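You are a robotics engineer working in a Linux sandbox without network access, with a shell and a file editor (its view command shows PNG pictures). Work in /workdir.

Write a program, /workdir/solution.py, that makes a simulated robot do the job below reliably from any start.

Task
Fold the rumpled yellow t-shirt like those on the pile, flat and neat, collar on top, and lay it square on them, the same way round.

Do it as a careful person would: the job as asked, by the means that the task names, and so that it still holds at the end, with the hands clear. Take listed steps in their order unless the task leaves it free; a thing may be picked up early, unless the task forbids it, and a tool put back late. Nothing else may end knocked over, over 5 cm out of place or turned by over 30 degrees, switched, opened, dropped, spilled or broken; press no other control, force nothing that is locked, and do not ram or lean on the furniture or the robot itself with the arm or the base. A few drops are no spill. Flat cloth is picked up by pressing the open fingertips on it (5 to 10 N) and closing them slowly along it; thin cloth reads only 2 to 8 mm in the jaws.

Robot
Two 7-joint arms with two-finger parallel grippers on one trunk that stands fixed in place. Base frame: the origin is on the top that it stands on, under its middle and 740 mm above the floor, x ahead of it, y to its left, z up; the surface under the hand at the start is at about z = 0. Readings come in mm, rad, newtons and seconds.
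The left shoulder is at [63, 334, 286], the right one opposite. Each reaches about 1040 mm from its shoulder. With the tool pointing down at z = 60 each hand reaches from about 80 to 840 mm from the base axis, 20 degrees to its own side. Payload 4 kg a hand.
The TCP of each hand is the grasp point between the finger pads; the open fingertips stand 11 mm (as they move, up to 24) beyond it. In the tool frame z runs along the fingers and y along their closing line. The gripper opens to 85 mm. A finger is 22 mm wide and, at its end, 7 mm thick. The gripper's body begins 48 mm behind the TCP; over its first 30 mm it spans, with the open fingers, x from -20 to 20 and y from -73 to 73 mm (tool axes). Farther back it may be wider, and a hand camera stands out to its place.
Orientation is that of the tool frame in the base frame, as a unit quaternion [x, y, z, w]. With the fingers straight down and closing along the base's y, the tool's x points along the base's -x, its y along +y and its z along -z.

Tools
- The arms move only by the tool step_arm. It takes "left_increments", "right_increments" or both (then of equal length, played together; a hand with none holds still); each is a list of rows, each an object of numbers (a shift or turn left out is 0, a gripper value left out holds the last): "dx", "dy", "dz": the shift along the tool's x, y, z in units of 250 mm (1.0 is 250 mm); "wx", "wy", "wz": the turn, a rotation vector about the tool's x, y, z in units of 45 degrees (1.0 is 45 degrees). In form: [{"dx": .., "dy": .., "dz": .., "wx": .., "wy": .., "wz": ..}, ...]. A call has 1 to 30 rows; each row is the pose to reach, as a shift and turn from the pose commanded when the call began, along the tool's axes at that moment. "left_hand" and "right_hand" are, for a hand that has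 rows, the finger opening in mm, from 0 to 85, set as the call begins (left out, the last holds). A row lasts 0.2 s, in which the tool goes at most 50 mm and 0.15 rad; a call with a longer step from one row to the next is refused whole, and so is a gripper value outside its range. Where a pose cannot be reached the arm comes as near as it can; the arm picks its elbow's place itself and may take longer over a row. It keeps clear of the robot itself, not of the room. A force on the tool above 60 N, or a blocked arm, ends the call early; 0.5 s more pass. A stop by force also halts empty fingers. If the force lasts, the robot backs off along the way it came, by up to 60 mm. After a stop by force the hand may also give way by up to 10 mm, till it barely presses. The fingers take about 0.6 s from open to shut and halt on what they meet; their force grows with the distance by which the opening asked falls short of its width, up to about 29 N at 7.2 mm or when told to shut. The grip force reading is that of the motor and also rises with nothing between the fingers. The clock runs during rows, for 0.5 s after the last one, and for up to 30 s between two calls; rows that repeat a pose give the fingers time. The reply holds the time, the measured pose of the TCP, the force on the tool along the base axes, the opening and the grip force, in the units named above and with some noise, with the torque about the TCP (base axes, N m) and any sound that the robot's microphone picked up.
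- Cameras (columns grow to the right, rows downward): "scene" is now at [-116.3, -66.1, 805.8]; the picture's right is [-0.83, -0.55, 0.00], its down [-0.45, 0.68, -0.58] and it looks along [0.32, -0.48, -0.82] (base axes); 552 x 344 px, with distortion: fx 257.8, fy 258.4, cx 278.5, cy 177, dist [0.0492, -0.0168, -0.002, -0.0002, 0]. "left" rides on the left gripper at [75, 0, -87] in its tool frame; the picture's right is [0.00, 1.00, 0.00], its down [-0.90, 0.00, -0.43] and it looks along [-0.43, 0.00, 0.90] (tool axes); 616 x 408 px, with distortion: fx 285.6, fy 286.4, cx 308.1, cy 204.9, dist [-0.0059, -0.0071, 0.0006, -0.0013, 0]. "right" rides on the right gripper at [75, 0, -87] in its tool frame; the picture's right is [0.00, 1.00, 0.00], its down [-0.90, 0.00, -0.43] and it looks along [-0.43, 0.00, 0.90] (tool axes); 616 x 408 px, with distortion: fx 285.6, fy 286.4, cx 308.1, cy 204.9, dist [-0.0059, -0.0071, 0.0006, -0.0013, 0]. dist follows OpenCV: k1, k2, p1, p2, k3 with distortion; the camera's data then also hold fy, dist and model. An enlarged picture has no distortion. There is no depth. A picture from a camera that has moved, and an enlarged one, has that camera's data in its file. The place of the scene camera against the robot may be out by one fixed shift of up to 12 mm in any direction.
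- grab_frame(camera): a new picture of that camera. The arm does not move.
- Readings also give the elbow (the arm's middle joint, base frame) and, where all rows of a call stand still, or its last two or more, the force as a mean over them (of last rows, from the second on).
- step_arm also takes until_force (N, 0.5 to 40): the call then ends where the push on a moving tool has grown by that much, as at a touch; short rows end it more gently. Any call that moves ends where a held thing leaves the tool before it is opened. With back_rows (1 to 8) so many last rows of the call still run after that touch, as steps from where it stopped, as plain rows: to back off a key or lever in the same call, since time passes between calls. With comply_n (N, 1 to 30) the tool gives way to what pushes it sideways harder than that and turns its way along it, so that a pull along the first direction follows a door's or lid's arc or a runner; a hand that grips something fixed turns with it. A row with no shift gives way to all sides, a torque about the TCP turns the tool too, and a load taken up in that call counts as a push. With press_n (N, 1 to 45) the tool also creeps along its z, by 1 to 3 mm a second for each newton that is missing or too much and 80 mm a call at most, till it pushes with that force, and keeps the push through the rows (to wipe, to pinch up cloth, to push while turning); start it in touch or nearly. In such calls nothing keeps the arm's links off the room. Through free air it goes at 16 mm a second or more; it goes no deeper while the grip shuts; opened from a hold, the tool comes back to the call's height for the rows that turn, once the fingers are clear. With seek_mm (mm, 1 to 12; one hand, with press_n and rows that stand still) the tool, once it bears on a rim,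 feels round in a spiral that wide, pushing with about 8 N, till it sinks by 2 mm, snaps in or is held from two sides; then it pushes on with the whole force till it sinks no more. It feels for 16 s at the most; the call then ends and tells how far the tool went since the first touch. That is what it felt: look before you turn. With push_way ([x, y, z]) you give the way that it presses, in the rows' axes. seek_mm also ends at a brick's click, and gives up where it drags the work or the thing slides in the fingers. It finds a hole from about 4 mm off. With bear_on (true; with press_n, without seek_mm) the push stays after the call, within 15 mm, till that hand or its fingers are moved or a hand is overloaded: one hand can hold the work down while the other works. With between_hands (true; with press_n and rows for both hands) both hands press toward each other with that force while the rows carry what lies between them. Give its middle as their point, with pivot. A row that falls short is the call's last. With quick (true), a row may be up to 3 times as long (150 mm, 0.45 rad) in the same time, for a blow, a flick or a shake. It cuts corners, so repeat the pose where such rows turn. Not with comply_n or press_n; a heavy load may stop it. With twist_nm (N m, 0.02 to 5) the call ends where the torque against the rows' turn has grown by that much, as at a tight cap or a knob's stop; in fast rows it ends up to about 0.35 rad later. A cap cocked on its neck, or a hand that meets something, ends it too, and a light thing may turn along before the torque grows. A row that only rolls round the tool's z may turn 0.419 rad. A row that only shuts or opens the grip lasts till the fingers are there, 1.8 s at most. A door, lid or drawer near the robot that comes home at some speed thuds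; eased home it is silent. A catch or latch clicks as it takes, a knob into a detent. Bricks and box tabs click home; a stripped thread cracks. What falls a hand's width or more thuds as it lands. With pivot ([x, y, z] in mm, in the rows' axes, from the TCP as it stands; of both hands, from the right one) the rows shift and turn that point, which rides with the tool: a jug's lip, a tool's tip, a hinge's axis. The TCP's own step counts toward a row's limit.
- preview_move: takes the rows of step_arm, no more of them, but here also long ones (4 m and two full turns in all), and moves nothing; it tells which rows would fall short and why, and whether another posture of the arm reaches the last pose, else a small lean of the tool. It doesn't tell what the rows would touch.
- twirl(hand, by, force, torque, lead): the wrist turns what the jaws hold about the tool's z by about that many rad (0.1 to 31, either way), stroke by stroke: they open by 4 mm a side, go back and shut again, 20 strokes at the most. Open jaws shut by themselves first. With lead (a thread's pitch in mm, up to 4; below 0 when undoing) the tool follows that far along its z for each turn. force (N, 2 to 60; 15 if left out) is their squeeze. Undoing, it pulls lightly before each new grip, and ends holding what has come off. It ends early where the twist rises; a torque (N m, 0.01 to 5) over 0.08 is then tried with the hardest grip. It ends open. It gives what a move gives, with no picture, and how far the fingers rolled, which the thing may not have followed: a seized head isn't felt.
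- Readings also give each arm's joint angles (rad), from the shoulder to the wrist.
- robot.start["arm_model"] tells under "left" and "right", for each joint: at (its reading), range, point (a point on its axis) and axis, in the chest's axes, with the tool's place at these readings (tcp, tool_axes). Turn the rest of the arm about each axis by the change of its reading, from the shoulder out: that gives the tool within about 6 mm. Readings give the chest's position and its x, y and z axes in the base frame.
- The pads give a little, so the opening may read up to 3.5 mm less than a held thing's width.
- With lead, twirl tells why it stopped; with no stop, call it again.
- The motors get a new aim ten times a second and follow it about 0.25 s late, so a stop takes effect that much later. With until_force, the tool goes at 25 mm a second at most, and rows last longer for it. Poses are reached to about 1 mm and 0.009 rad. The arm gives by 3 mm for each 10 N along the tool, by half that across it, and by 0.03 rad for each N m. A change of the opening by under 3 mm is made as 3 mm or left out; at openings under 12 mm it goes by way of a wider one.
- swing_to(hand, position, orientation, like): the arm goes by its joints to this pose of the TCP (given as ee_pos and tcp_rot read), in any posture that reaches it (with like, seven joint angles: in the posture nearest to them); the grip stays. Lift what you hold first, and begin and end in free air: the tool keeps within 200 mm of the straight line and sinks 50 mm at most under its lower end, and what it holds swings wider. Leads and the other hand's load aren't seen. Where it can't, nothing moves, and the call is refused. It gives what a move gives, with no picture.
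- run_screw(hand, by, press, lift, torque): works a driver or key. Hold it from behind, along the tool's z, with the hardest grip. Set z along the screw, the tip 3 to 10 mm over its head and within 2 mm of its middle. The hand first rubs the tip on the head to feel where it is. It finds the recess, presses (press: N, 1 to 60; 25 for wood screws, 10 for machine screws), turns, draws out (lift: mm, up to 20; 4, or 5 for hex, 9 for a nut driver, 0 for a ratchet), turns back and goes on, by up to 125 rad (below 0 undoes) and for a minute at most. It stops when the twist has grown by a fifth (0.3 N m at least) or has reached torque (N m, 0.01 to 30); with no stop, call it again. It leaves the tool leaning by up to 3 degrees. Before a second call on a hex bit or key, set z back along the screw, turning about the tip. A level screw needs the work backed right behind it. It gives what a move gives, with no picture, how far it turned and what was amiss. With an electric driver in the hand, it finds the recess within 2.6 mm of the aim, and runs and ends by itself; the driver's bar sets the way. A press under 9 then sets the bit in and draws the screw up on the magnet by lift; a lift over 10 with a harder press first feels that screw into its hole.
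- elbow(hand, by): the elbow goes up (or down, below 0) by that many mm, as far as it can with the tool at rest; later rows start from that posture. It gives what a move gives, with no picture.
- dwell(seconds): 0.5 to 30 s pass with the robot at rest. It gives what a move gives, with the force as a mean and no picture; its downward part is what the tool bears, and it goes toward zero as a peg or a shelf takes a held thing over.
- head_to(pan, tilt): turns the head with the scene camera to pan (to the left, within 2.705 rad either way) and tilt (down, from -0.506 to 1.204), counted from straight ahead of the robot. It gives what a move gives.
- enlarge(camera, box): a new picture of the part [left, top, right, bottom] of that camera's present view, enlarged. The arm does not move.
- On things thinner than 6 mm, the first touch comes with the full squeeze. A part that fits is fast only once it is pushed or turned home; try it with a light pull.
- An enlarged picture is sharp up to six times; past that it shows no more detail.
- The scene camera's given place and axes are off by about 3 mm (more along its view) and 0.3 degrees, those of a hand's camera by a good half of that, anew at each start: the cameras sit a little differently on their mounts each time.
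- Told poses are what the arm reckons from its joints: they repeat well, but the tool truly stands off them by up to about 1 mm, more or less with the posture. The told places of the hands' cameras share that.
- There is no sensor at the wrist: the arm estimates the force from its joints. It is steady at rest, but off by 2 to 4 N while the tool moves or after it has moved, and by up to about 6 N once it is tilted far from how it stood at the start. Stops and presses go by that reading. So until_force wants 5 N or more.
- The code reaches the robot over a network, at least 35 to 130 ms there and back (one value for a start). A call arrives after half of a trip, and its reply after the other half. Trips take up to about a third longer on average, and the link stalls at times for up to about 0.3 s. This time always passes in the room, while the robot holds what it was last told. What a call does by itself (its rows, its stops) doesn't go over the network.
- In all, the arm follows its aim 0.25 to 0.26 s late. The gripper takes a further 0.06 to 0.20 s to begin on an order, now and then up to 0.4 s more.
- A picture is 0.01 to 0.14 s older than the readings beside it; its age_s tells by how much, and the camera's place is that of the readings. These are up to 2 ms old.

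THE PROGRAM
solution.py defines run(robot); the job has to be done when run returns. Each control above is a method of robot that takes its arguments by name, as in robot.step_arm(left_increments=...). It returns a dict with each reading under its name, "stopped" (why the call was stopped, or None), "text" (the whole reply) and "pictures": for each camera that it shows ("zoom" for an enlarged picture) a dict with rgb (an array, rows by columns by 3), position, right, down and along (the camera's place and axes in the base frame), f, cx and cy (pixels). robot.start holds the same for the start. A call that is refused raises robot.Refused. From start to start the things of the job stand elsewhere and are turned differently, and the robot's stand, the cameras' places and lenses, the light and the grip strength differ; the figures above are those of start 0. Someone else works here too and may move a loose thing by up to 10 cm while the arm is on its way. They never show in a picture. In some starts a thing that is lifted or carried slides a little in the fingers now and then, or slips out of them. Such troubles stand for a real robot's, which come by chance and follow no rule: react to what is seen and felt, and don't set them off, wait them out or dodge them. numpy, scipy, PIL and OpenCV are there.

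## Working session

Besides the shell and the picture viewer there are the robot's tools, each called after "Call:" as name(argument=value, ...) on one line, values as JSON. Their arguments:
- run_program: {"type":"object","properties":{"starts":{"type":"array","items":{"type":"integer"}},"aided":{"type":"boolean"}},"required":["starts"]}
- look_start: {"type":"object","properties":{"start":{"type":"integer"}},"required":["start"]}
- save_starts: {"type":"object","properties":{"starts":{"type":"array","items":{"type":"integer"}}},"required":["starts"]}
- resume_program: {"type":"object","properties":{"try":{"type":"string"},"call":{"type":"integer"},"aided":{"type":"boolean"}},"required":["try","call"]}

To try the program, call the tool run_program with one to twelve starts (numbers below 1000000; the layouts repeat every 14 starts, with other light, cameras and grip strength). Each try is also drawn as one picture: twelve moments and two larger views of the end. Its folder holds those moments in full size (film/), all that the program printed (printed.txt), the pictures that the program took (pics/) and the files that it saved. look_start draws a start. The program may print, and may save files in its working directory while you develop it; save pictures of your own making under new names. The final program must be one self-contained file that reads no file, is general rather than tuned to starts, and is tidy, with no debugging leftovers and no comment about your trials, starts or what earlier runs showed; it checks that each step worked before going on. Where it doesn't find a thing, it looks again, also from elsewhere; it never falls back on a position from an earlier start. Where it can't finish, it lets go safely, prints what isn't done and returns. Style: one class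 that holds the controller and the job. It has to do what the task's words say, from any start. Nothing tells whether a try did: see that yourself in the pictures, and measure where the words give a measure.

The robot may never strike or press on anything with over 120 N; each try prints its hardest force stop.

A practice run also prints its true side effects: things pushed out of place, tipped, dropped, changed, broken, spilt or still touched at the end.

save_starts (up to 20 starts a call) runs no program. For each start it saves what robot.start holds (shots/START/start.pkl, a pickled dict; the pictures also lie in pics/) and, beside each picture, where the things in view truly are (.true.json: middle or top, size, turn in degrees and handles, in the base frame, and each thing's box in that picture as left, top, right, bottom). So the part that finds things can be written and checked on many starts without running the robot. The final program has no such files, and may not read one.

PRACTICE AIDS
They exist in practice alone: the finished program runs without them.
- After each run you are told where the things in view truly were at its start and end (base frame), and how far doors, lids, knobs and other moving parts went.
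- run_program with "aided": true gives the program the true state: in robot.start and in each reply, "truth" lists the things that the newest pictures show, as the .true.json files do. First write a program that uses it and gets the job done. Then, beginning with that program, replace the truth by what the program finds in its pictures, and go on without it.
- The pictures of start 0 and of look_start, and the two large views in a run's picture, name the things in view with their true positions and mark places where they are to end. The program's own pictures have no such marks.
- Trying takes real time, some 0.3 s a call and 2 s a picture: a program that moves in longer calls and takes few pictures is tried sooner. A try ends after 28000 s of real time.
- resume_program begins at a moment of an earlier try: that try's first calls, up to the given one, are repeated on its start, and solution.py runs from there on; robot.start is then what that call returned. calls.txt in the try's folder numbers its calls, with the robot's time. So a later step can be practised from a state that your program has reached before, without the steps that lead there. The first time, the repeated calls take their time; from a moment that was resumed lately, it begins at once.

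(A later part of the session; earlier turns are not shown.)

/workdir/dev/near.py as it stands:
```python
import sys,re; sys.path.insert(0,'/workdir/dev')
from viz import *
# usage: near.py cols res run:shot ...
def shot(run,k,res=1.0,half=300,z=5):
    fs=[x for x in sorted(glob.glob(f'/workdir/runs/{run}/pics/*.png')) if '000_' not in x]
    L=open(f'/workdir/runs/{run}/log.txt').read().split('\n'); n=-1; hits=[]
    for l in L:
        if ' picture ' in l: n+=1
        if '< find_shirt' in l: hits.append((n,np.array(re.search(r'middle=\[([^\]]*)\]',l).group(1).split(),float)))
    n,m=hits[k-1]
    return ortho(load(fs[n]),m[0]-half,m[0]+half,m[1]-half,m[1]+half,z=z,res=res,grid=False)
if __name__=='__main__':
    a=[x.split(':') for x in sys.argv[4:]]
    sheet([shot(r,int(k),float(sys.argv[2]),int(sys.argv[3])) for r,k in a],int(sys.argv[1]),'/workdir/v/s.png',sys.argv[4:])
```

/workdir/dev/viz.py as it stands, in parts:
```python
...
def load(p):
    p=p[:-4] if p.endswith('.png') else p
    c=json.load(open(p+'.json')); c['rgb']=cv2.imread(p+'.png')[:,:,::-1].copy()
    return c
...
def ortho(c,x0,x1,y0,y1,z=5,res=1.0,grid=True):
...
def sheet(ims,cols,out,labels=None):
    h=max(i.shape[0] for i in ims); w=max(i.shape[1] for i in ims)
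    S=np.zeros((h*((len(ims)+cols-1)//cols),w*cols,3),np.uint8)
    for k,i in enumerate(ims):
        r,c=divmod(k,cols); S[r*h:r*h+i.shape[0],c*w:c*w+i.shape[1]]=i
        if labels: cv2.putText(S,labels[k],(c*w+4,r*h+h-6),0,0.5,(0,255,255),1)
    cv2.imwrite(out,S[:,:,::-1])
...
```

View /workdir/v/s.png

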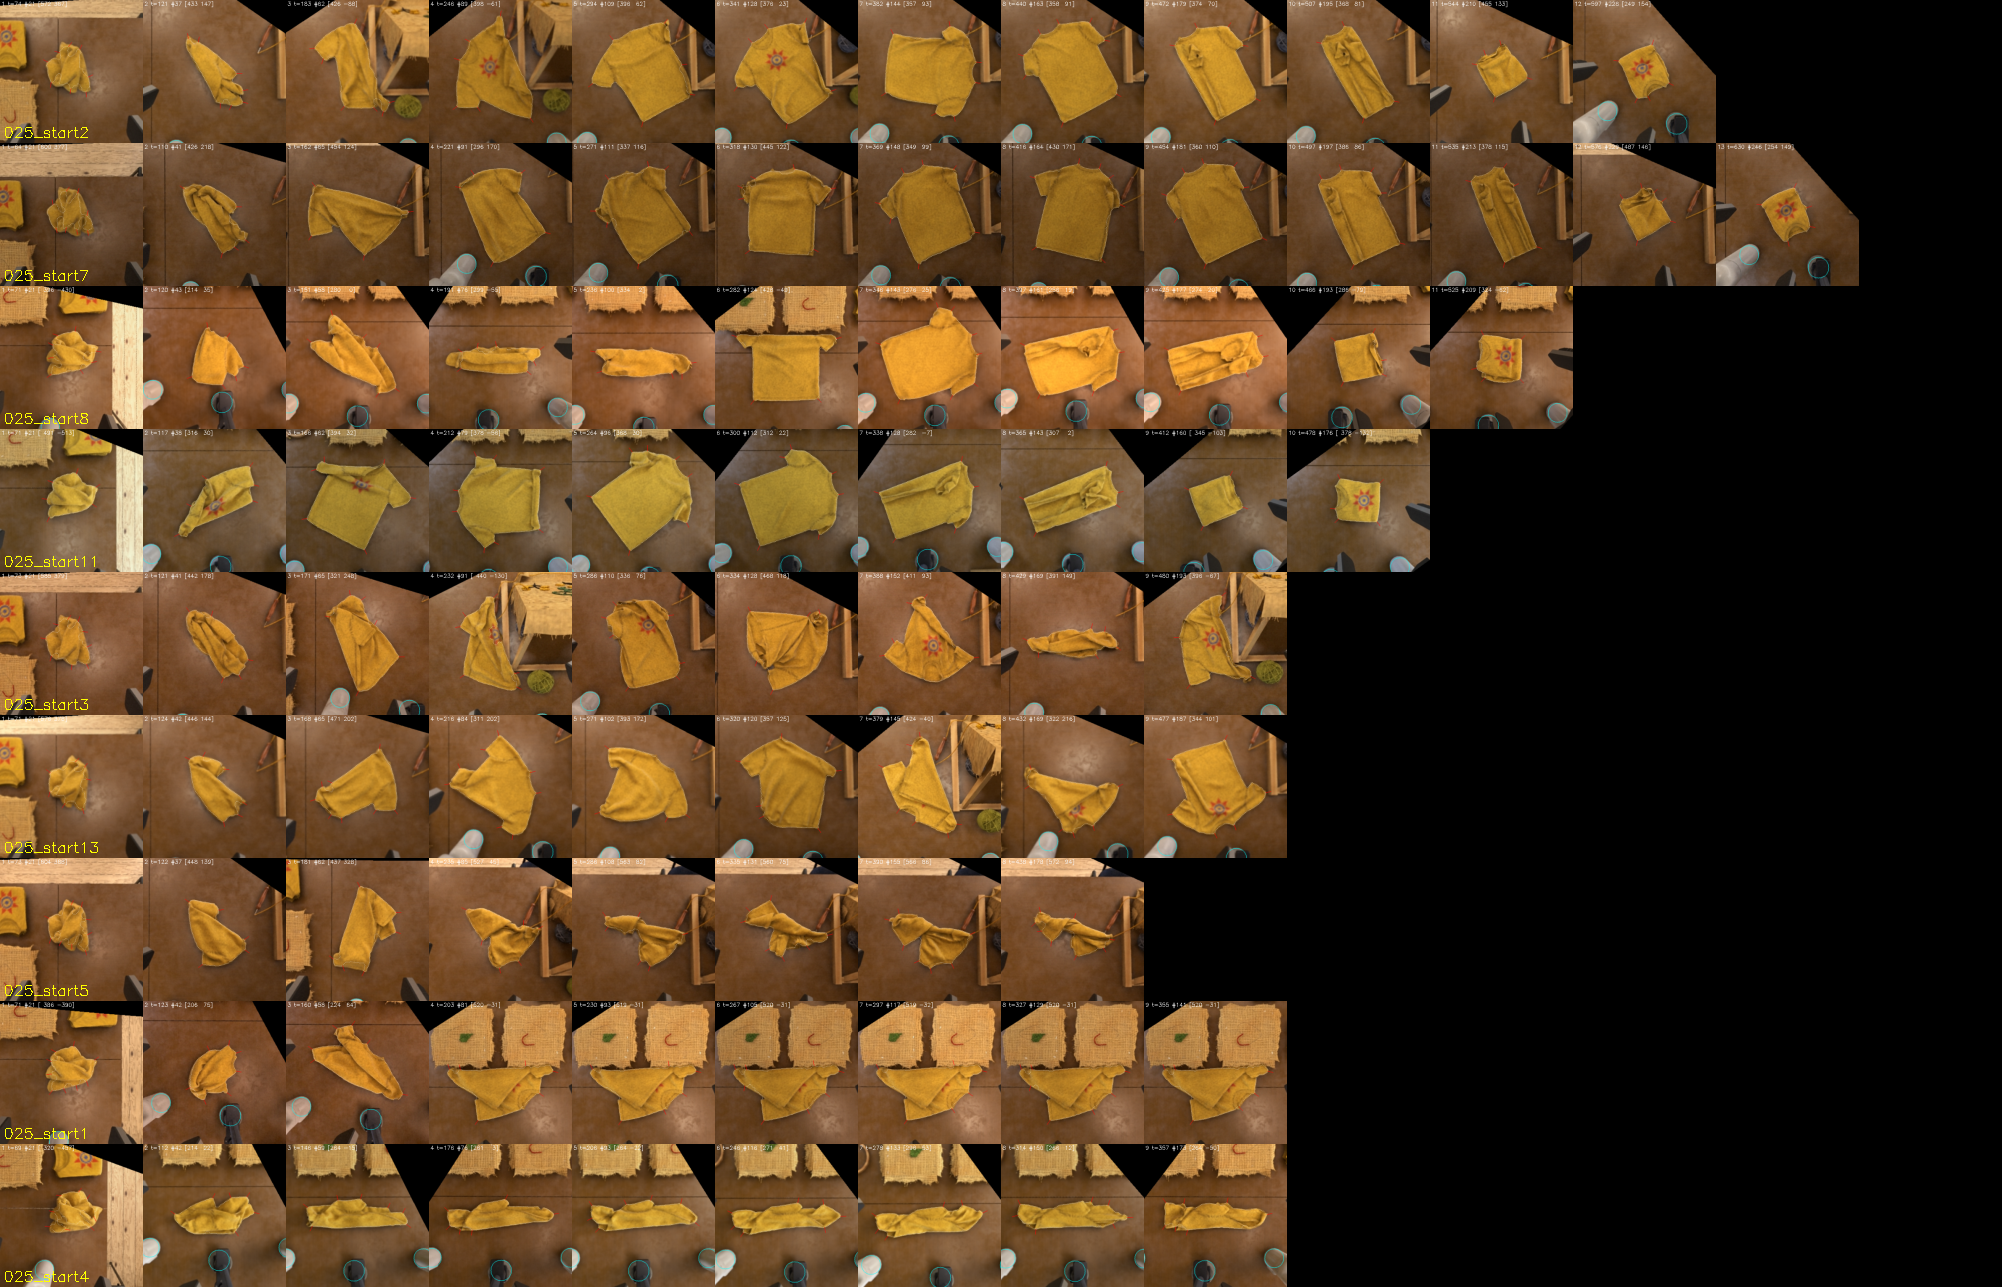

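```bash
cd /workdir; rm -f v/s.png; cat dev/viz.py | head -40; python3 - <<'E'
import sys; sys.path.insert(0,'dev')
from viz import *
ims=[];nm=[]
for s,c in ((2,(685,681)),(7,(635,681)),(11,(782,-584))):
    fs=[x for x in sorted(glob.glob(f'runs/025_start{s}/pics/*.png')) if '000_' not in x]
    for k,z in ((-3,38),(-2,55)):
        ims.append(ortho(load(fs[k]),c[0]-220,c[0]+220,c[1]-220,c[1]+220,z=z,res=1.0,grid=False)); nm.append(f'{s}')
    ims.append(cv2.resize(np.asarray(load(fs[-1])['rgb'])[40:400,128:488],(440,440))); nm.append('')
sheet(ims,3,'v/s.png',nm)
E
```

```text
import json, sys, glob, os, numpy as np, cv2
def load(p):
    p=p[:-4] if p.endswith('.png') else p
    c=json.load(open(p+'.json')); c['rgb']=cv2.imread(p+'.png')[:,:,::-1].copy()
    return c
def project(c,P):
    R=np.array([c['right'],c['down'],c['along']],float)
    q=(np.asarray(P,float)-np.array(c['position']))@R.T
    z=np.maximum(q[...,2],1e-3)
    x,y=q[...,0]/z,q[...,1]/z
    k1,k2,p1,p2,k3=c.get('dist',[0]*5)
    r2=np.minimum(x*x+y*y,2.5); g=1+k1*r2+k2*r2*r2+k3*r2**3
    xd=x*g+2*p1*x*y+p2*(r2+2*x*x); yd=y*g+p1*(r2+2*y*y)+2*p2*x*y
    return np.stack([c['f']*xd+c['cx'],c.get('fy',c['f'])*yd+c['cy']],-1)
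def ortho(c,x0,x1,y0,y1,z=5,res=1.0,grid=True):
    xs=np.arange(x1,x0,-res); ys=np.arange(y1,y0,-res)
    X,Y=np.meshgrid(xs,ys,indexing='ij')
    uv=project(c,np.stack([X,Y,np.full_like(X,z)],-1)).astype(np.float32)
    im=cv2.remap(c['rgb'],uv[...,0],uv[...,1],cv2.INTER_CUBIC)
    if grid:
        for x in range(int(np.ceil(x0/100))*100,int(x1),100):
            r=int((x1-x)/res); im[r:r+1,::4]=255; cv2.putText(im,str(x),(2,r-2),0,0.4,(255,255,255))
        for y in range(int(np.ceil(y0/100))*100,int(y1),100):
            r=int((y1-y)/res); im[::4,r:r+1]=255; cv2.putText(im,str(y),(r+2,10),0,0.4,(255,255,255))
    return im
def sheet(ims,cols,out,labels=None):
    h=max(i.shape[0] for i in ims); w=max(i.shape[1] for i in ims)
    S=np.zeros((h*((len(ims)+cols-1)//cols),w*cols,3),np.uint8)
    for k,i in enumerate(ims):
        r,c=divmod(k,cols); S[r*h:r*h+i.shape[0],c*w:c*w+i.shape[1]]=i
        if labels: cv2.putText(S,labels[k],(c*w+4,r*h+h-6),0,0.5,(0,255,255),1)
    cv2.imwrite(out,S[:,:,::-1])
if __name__=='__main__':
    fs=sorted(f for d in sys.argv[3:] for f in glob.glob(d))
    sc=float(sys.argv[2])
    sheet([cv2.resize(cv2.imread(f)[:,:,::-1],None,fx=sc,fy=sc,interpolation=cv2.INTER_AREA) for f in fs],int(sys.argv[1]),'/workdir/v/s.png',[f.replace('runs/','').replace('pics/','')[:-4] for f in fs])
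```

View /workdir/v/s.png

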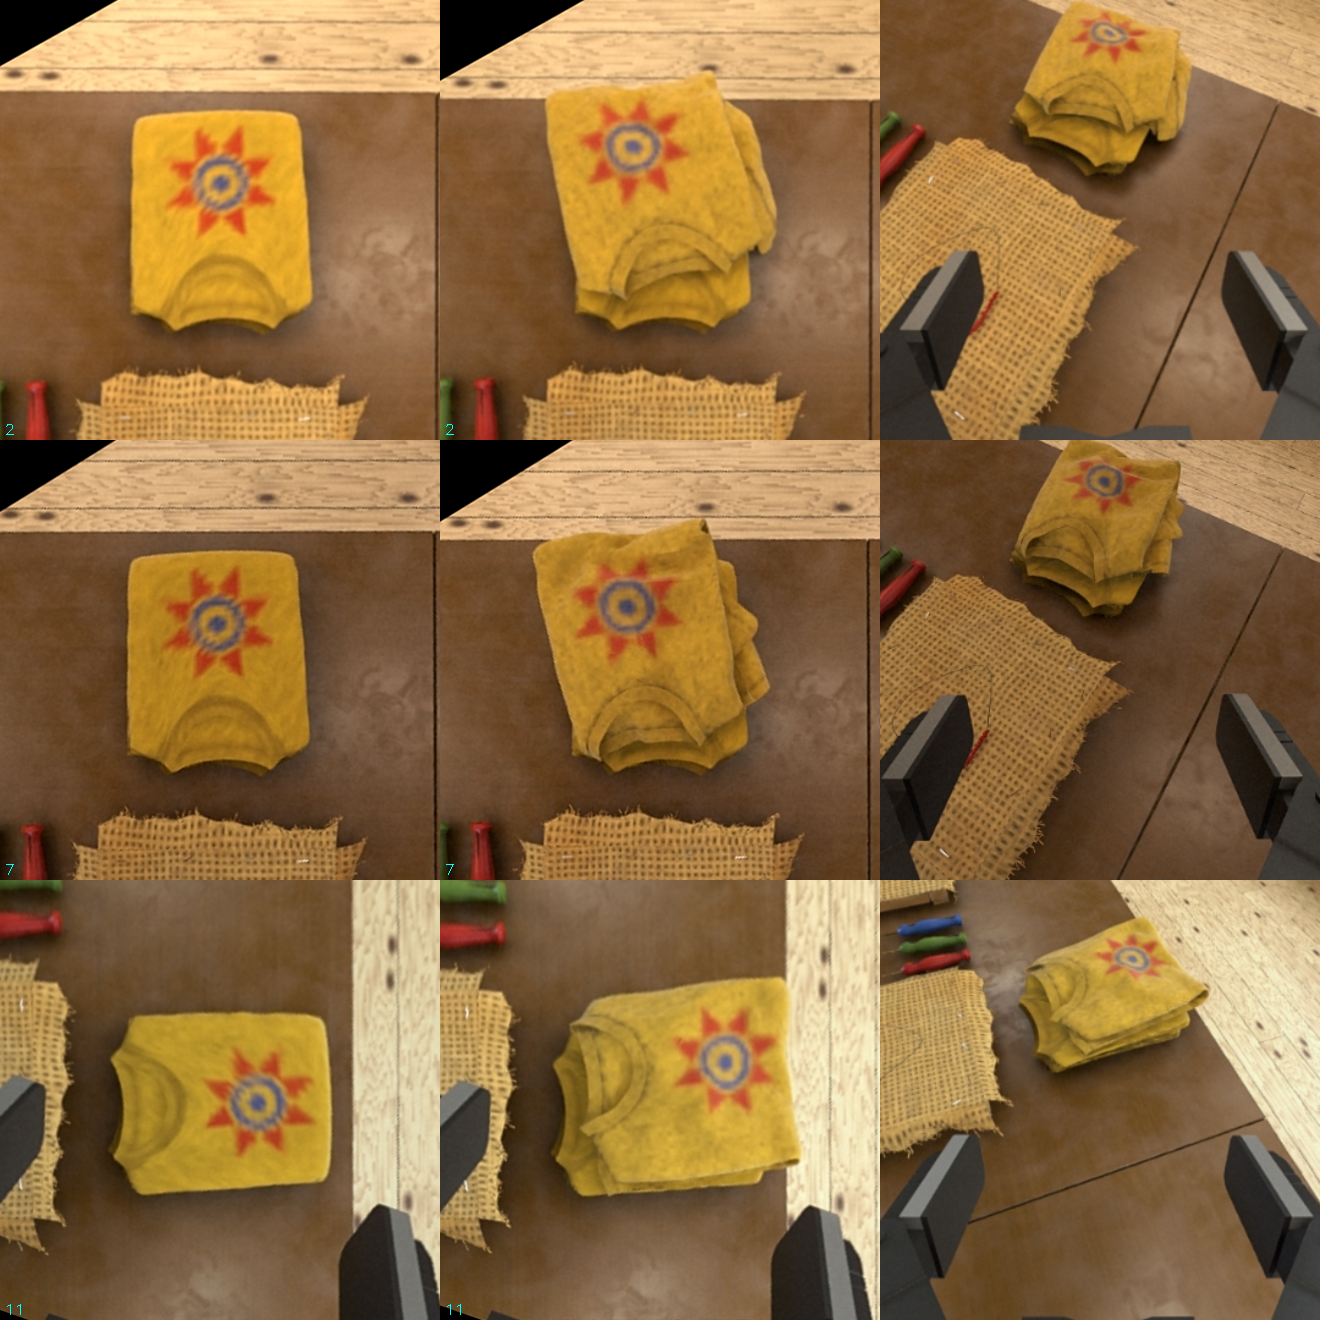

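```bash
cd /workdir; rm -f v/s.png; python3 dev/near.py 4 1.0 230 025_start2:{9,10,11,12} 025_start7:{10,11,12,13} 025_start8:{8,9,10,11} 025_start11:{7,8,9,10}; for s in 2 7 8 11; do grep -A40 "> stack" runs/025_start$s/log.txt | cut -c1-210 | head -22; grep "< check_packet" runs/025_start$s/log.txt | cut -c1-330; done
```

```text
[606s 3019r] > stack ({area=39124.00 box=((248.71, 147.75), (227.99, 193.95), 24.57) middle=[249.38 154.37] squareness=0.88 ink=4768.00}, [248.71 147.75  -2.71])
[606s 3019r] > fold ({cost=31.11}, 50, the corner)
[606s 3019r] > pinch ({cost=31.11}, 50)
  #234 [610.2] swin 0 {'hand': 'left'} |l [242, 271, 540] F=[0.8, -1.8, -1.0] w=85.2 g=0.0 j=[0.6, -0.4, -0.0, 1.4, 0.2, 1.8, -0.1] 
  #235 [612.4] step 5 {'quick': True, 'left_hand': 50.0} |l [292, 255, 108] F=[-0.8, -1.7, -1.0] w=50.5 g=0.0 j=[0.4, 0.2, 0.2, 2.4, -0.1, 0.5, 0.2] 
  #236 [613.6] step 3 {} |l [293, 255, 30] F=[0.0, -2.4, 5.1] w=50.8 g=1.0 j=[0.4, 0.5, 0.1, 2.4, -0.2, 0.2, 0.2] 
  #237 [614.7] step 3 {'press_n': 7} |l [293, 254, 29] F=[0.0, -2.7, 6.5] w=51.1 g=1.5 j=[0.4, 0.5, 0.1, 2.4, -0.2, 0.2, 0.2] 
  #238 [616.1] step 2 {'press_n': 7, 'left_hand': 0.0} |l [294, 254, 32] F=[1.5, -3.6, 8.1] w=6.8 g=22.6 j=[0.4, 0.5, 0.1, 2.4, -0.2, 0.2, 0.2] 
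   poses {'left': array([292.62, 254.33,  28.  ,   2.75,  -0.06,   0.03])}
  #239 [621.5] step 23 {} |l [776, 766, 77] F=[0.2, -1.7, -1.2] w=6.5 g=22.5 j=[-0.6, 1.2, -0.1, 0.6, -0.1, 0.9, 1.4] 
  #240 [622.8] step 2 {'left_hand': 26.0} |l [776, 766, 78] F=[0.6, -0.5, -0.3] w=26.7 g=0.1 j=[-0.6, 1.2, -0.1, 0.6, -0.1, 0.9, 1.4] 
  #241 [624.0] step 3 {} |l [776, 765, 157] F=[-0.9, -1.9, -2.4] w=26.4 g=0.0 j=[-0.6, 1.2, -0.1, 0.5, -0.1, 1.1, 1.4] 
  #242 [627.2] step 7 {'quick': True} |l [225, 427, 540] F=[0.1, -2.6, -1.9] w=26.4 g=0.0 j=[-0.4, -0.4, 0.0, 1.5, 0.0, 1.8, 1.3] 
  #243 [632.5] swin 0 {'hand': 'left'} |l [226, 423, 540] F=[-0.4, -1.0, -0.7] w=26.4 g=0.1 j=[-0.5, -0.4, 0.0, 1.5, 0.0, 1.8, -0.0] 
  #244 [634.0] step 4 {'quick': True, 'left_hand': 85.0} |l [572, 618, 400] F=[1.0, -1.1, -1.3] w=85.2 g=0.0 j=[-0.5, 0.3, 0.1, 1.2, -0.0, 1.1, 0.0] 
  #245 [634.8] step 1 {} |l [572, 618, 400] F=[1.0, -1.9, -2.3] w=84.9 g=0.1 j=[-0.5, 0.3, 0.1, 1.2, -0.0, 1.1, 0.0] 
  #246 picture {'camera': 'left'}
    TRUTH [[677, 559, 16], [655, 675, 55], [715, 708, 51], [737, 606, 62]] [632, 667, 43] 0.29 76.0
    TRUTH pile [685.0, 681.0, 31.0] 91.0
    TRUTH pile [674.0, 689.0, 10.0] 89.0
  #247 [636.4] step 4 {'quick': True} |l [226, 423, 540] F=[-0.7, -2.3, -1.8] w=84.9 g=0.1 j=[-0.5, -0.5, 0.0, 1.5, 0.0, 1.8, -0.0] 
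  #248 [637.1] swin 0 {'hand': 'left'} |l [226, 423, 540] F=[-0.3, -2.1, -1.6] w=84.9 g=0.1 j=[-0.5, -0.5, 0.0, 1.5, 0.0, 1.8, -0.0] 
   < check_packet ({area=35728.00 box=((461.47, 133.88), (207.51, 193.79), 30.96) middle=[455.12 133.47] squareness=0.89 ink=0.00}, [461.47 133.88   0.54])
   < check_packet ({area=39124.00 box=((248.71, 147.75), (227.99, 193.95), 24.57) middle=[249.38 154.37] squareness=0.88 ink=4768.00}, [248.71 147.75  -2.71])
[640s 3170r] > stack ({area=36776.00 box=((254.85, 144.52), (226.00, 185.76), 28.07) middle=[254.49 148.58] squareness=0.88 ink=4752.00}, [254.85 144.52  -2.65])
[640s 3170r] > fold ({cost=28.31}, 50, the corner)
[640s 3170r] > pinch ({cost=28.31}, 50)
  #252 [643.9] swin 0 {'hand': 'left'} |l [240, 267, 540] F=[0.6, -1.5, -0.6] w=85.3 g=0.1 j=[0.6, -0.4, -0.0, 1.4, 0.2, 1.9, -0.2] 
  #253 [646.0] step 5 {'quick': True, 'left_hand': 50.0} |l [293, 249, 108] F=[-0.8, 0.3, -0.3] w=50.5 g=0.1 j=[0.5, 0.2, 0.2, 2.4, -0.1, 0.5, 0.1] 
  #254 [647.2] step 3 {} |l [293, 248, 29] F=[-0.4, -0.6, 3.6] w=50.8 g=0.8 j=[0.4, 0.5, 0.1, 2.4, -0.2, 0.2, 0.3] 
  #255 [648.4] step 3 {'press_n': 7} |l [293, 249, 28] F=[-0.8, -1.2, 5.8] w=51.3 g=1.6 j=[0.4, 0.5, 0.1, 2.4, -0.2, 0.2, 0.3] 
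  #256 [650.5] step 2 {'press_n': 7, 'left_hand': 0.0} |l [293, 248, 32] F=[0.1, -1.1, 6.7] w=8.1 g=14.6 j=[0.4, 0.5, 0.1, 2.4, -0.2, 0.2, 0.3] 
   poses {'left': array([292.51, 248.51,  28.  ,   2.79,  -0.07,   0.02])}
  #257 [655.7] step 23 {} |l [718, 772, 75] F=[-0.7, -0.7, 3.5] w=7.2 g=12.7 j=[-0.6, 1.2, 0.0, 0.6, -0.1, 1.0, 1.4] 
  #258 [657.1] step 2 {'left_hand': 26.0} |l [718, 773, 76] F=[0.4, -0.8, 2.7] w=26.7 g=0.1 j=[-0.6, 1.2, 0.0, 0.6, -0.1, 1.0, 1.4] 
  #259 [658.2] step 3 {} |l [717, 771, 153] F=[0.2, -0.8, -1.5] w=26.4 g=0.1 j=[-0.6, 1.1, 0.0, 0.5, -0.1, 1.2, 1.4] 
  #260 [661.3] step 7 {'quick': True} |l [221, 436, 538] F=[0.0, -2.1, 0.0] w=26.4 g=0.1 j=[-0.5, -0.4, 0.1, 1.5, 0.0, 1.8, 1.3] 
  #261 [666.6] swin 0 {'hand': 'left'} |l [221, 430, 540] F=[0.2, -0.3, -0.8] w=26.4 g=0.1 j=[-0.6, -0.5, 0.0, 1.5, 0.0, 1.8, 0.0] 
  #262 [668.1] step 4 {'quick': True, 'left_hand': 85.0} |l [525, 618, 399] F=[-0.2, -1.4, 1.4] w=84.7 g=0.1 j=[-0.5, 0.2, 0.0, 1.4, -0.0, 1.1, 0.0] 
  #263 [668.9] step 1 {} |l [525, 618, 400] F=[0.1, -1.4, 0.3] w=84.7 g=0.0 j=[-0.5, 0.2, 0.0, 1.4, -0.0, 1.1, 0.0] 
  #264 picture {'camera': 'left'}
    TRUTH [[585, 600, 53], [580, 703, 54], [611, 739, 63], [665, 581, 50]] [554, 693, 49] 0.28 83.0
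    TRUTH pile [635.0, 681.0, 31.0] 91.0
    TRUTH pile [624.0, 689.0, 10.0] 89.0
  #265 [670.5] step 4 {'quick': True} |l [221, 430, 540] F=[-0.4, -1.8, 0.0] w=84.7 g=0.0 j=[-0.5, -0.5, 0.0, 1.5, 0.0, 1.8, -0.0] 
  #266 [671.3] swin 0 {'hand': 'left'} |l [221, 430, 540] F=[-0.5, -1.3, -0.2] w=84.7 g=0.0 j=[-0.5, -0.4, 0.0, 1.5, 0.0, 1.8, -0.0] 
   < check_packet ({area=35404.00 box=((499.26, 143.22), (213.25, 191.01), 27.79) middle=[487.16 145.51] squareness=0.87 ink=0.00}, [499.26 143.22   0.49])
   < check_packet ({area=36776.00 box=((254.85, 144.52), (226.00, 185.76), 28.07) middle=[254.49 148.58] squareness=0.88 ink=4752.00}, [254.85 144.52  -2.65])
[534s 2869r] > stack ({area=40928.00 box=((314.28, -55.48), (215.34, 217.77), 83.66) middle=[324. -62.] squareness=0.87 ink=4868.00}, [314.28 -55.48   1.46])
[534s 2869r] > fold ({cost=26.51}, 50, the corner)
[534s 2869r] > pinch ({cost=26.51}, 50)
  #215 [537.0] swin 0 {'hand': 'right'} |r [225, -236, 540] F=[1.5, -0.6, -0.1] w=84.9 g=0.0 j=[0.6, -0.4, -0.0, 1.5, 0.0, 1.8, 0.2] 
  #216 [539.3] step 6 {'quick': True, 'right_hand': 50.0} |r [394, -139, 108] F=[1.1, 0.4, 0.5] w=49.9 g=0.1 j=[0.5, 0.5, -0.0, 2.0, 0.0, 0.7, 0.2] 
  #217 [540.4] step 3 {} |r [394, -139, 29] F=[1.8, 0.1, 3.3] w=49.9 g=0.4 j=[0.5, 0.6, -0.0, 2.1, 0.0, 0.4, 0.2] 
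  #218 [541.6] step 3 {'press_n': 7} |r [394, -139, 28] F=[0.6, -0.8, 5.6] w=50.4 g=1.4 j=[0.5, 0.6, -0.0, 2.1, 0.0, 0.4, 0.2] 
  #219 [543.8] step 2 {'press_n': 7, 'right_hand': 0.0} |r [394, -139, 32] F=[-0.6, 0.9, 7.2] w=7.1 g=14.8 j=[0.5, 0.6, -0.0, 2.1, 0.0, 0.4, 0.2] 
   poses {'right': array([ 394.03, -139.26,   28.  ,    3.9 ,    0.  ,    0.  ])}
  #220 [548.5] step 20 {} |r [781, -559, 78] F=[1.5, 0.8, 0.9] w=6.9 g=14.2 j=[-0.3, 1.2, 0.0, 0.6, 0.1, 1.2, 1.1] 
  #221 [549.9] step 2 {'right_hand': 26.0} |r [782, -559, 79] F=[2.8, 0.9, 0.3] w=25.5 g=0.1 j=[-0.3, 1.2, 0.0, 0.6, 0.1, 1.2, 1.1] 
  #222 [551.2] step 3 {} |r [780, -559, 158] F=[0.3, 0.8, -0.8] w=25.5 g=0.0 j=[-0.3, 1.0, -0.0, 0.8, 0.1, 1.0, 1.1] 
  #223 [554.6] step 7 {'quick': True} |r [240, -387, 538] F=[0.4, 0.0, -0.7] w=25.5 g=0.1 j=[-0.5, -0.4, 0.0, 1.4, -0.1, 1.8, 1.4] 
  #224 [560.0] swin 0 {'hand': 'right'} |r [244, -375, 540] F=[0.2, 0.8, -0.8] w=25.5 g=0.2 j=[-0.2, -0.4, 0.0, 1.5, 0.0, 1.8, 0.0] 
  #225 [562.0] step 4 {'quick': True, 'right_hand': 85.0} |r [558, -451, 400] F=[2.2, 1.4, -1.1] w=85.1 g=0.1 j=[-0.2, -0.0, 0.0, 1.9, 0.0, 0.5, 0.0] 
  #226 [562.8] step 1 {} |r [557, -451, 400] F=[1.1, 0.6, -0.9] w=85.1 g=0.0 j=[-0.2, -0.0, 0.0, 1.9, -0.0, 0.5, 0.0] 
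  #227 picture {'camera': 'right'}
    TRUTH [[561, -473, 24], [692, -402, 56], [663, -530, 46], [591, -539, 66]] [695, -416, 59] 0.32 79.0
    TRUTH pile [682.0, -485.0, 31.0] 1.0
    TRUTH pile [689.0, -474.0, 10.0] -1.0
  #228 [564.9] step 4 {'quick': True} |r [244, -376, 540] F=[0.6, 0.6, -0.6] w=85.1 g=0.0 j=[-0.2, -0.5, 0.0, 1.5, 0.0, 1.8, -0.0] 
  #229 [565.7] swin 0 {'hand': 'right'} |r [244, -376, 540] F=[0.2, 1.0, -0.2] w=85.1 g=0.1 j=[-0.2, -0.4, 0.0, 1.5, 0.0, 1.8, -0.0] 
   < check_packet ({area=39492.00 box=((283.86, -80.06), (205.29, 205.70), 12.45) middle=[285.72 -78.81] squareness=0.94 ink=0.00}, [283.86 -80.06  -1.35])
   < check_packet ({area=40928.00 box=((314.28, -55.48), (215.34, 217.77), 83.66) middle=[324. -62.] squareness=0.87 ink=4868.00}, [314.28 -55.48   1.46])
[488s 2511r] > stack ({area=38676.00 box=((376.73, -125.84), (217.02, 197.50), 85.91) middle=[ 378. -132.] squareness=0.90 ink=4684.00}, [ 376.73 -125.84    1.5 ])
[488s 2511r] > fold ({cost=35.60}, 50, the corner)
[488s 2511r] > pinch ({cost=35.60}, 50)
  #182 [491.3] swin 0 {'hand': 'right'} |r [242, -276, 540] F=[-0.3, -0.7, 0.2] w=85.1 g=0.1 j=[0.5, -0.4, 0.0, 1.4, 0.2, 1.8, 0.2] 
  #183 [493.5] step 6 {'quick': True, 'right_hand': 50.0} |r [447, -215, 108] F=[0.3, -0.9, -0.4] w=50.4 g=0.0 j=[0.4, 0.5, 0.2, 1.9, -0.2, 0.7, 0.5] 
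  #184 [494.7] step 3 {} |r [447, -215, 29] F=[-0.5, 0.2, 2.6] w=50.4 g=0.2 j=[0.4, 0.7, 0.2, 2.0, -0.2, 0.5, 0.6] 
  #185 [495.9] step 3 {'press_n': 7} |r [447, -215, 28] F=[-2.0, 0.2, 6.1] w=51.2 g=2.1 j=[0.4, 0.7, 0.1, 2.0, -0.2, 0.5, 0.6] 
  #186 [501.7] step 2 {'press_n': 7, 'right_hand': 0.0} |r [447, -214, 32] F=[-1.0, 1.6, 7.1] w=7.7 g=12.0 j=[0.4, 0.7, 0.2, 2.0, -0.2, 0.5, 0.6] 
  #187 [502.9] step 3 {} |r [447, -215, 34] F=[-1.4, 0.6, 1.2] w=7.2 g=11.8 j=[0.4, 0.7, 0.2, 2.0, -0.2, 0.5, 0.6] 
   poses {'right': array([ 446.75, -215.03,   28.  ,    3.81,    0.  ,    0.  ])}
  #188 [507.8] step 21 {} |r [864, -676, 76] F=[0.1, 0.4, 3.8] w=7.2 g=11.5 j=[-0.4, 1.2, 0.1, 0.6, -0.3, 0.7, 1.3] 
  #189 [509.0] step 2 {'right_hand': 26.0} |r [864, -677, 76] F=[1.2, -0.4, 3.4] w=26.9 g=0.0 j=[-0.4, 1.2, 0.1, 0.6, -0.3, 0.7, 1.3] 
  #190 [510.2] step 3 {} |r [864, -676, 153] F=[-0.8, 0.9, -0.7] w=25.9 g=0.1 j=[-0.4, 1.2, 0.1, 0.5, -0.2, 0.8, 1.3] 
  #191 [513.4] step 8 {'quick': True} |r [236, -405, 538] F=[-0.5, -0.3, 1.1] w=25.9 g=0.0 j=[-0.4, -0.4, 0.1, 1.4, -0.1, 1.8, 1.2] 
  #192 [518.4] swin 0 {'hand': 'right'} |r [239, -394, 540] F=[-1.0, -0.1, 2.4] w=25.9 g=0.1 j=[-0.3, -0.4, 0.0, 1.5, 0.0, 1.8, -0.0] 
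  #193 [520.5] step 5 {'quick': True, 'right_hand': 85.0} |r [659, -543, 400] F=[-0.5, 2.8, 0.7] w=84.8 g=0.0 j=[-0.3, 0.3, 0.0, 1.5, -0.0, 0.5, 0.0] 
  #194 [521.3] step 1 {} |r [658, -543, 400] F=[-0.3, 3.1, 1.0] w=84.8 g=0.1 j=[-0.3, 0.3, 0.0, 1.5, -0.0, 0.5, 0.0] 
  #195 picture {'camera': 'right'}
    TRUTH [[743, -520, 53], [802, -519, 57], [801, -601, 47], [796, -632, 46]] [807, -511, 61] 0.28 75.0
    TRUTH pile [782.0, -585.0, 31.0] 1.0
    TRUTH pile [790.0, -574.0, 10.0] -1.0
  #196 [524.0] step 5 {'quick': True} |r [240, -394, 540] F=[0.8, 0.2, 0.1] w=84.8 g=0.1 j=[-0.3, -0.4, 0.0, 1.5, 0.0, 1.8, -0.0] 
   < check_packet ({area=39344.00 box=((346.24, -105.10), (193.49, 216.15), 21.80) middle=[ 344.72 -102.89] squareness=0.94 ink=0.00}, [ 346.24 -105.1    -1.19])
   < check_packet ({area=38676.00 box=((376.73, -125.84), (217.02, 197.50), 85.91) middle=[ 378. -132.] squareness=0.90 ink=4684.00}, [ 376.73 -125.84    1.5 ])
```

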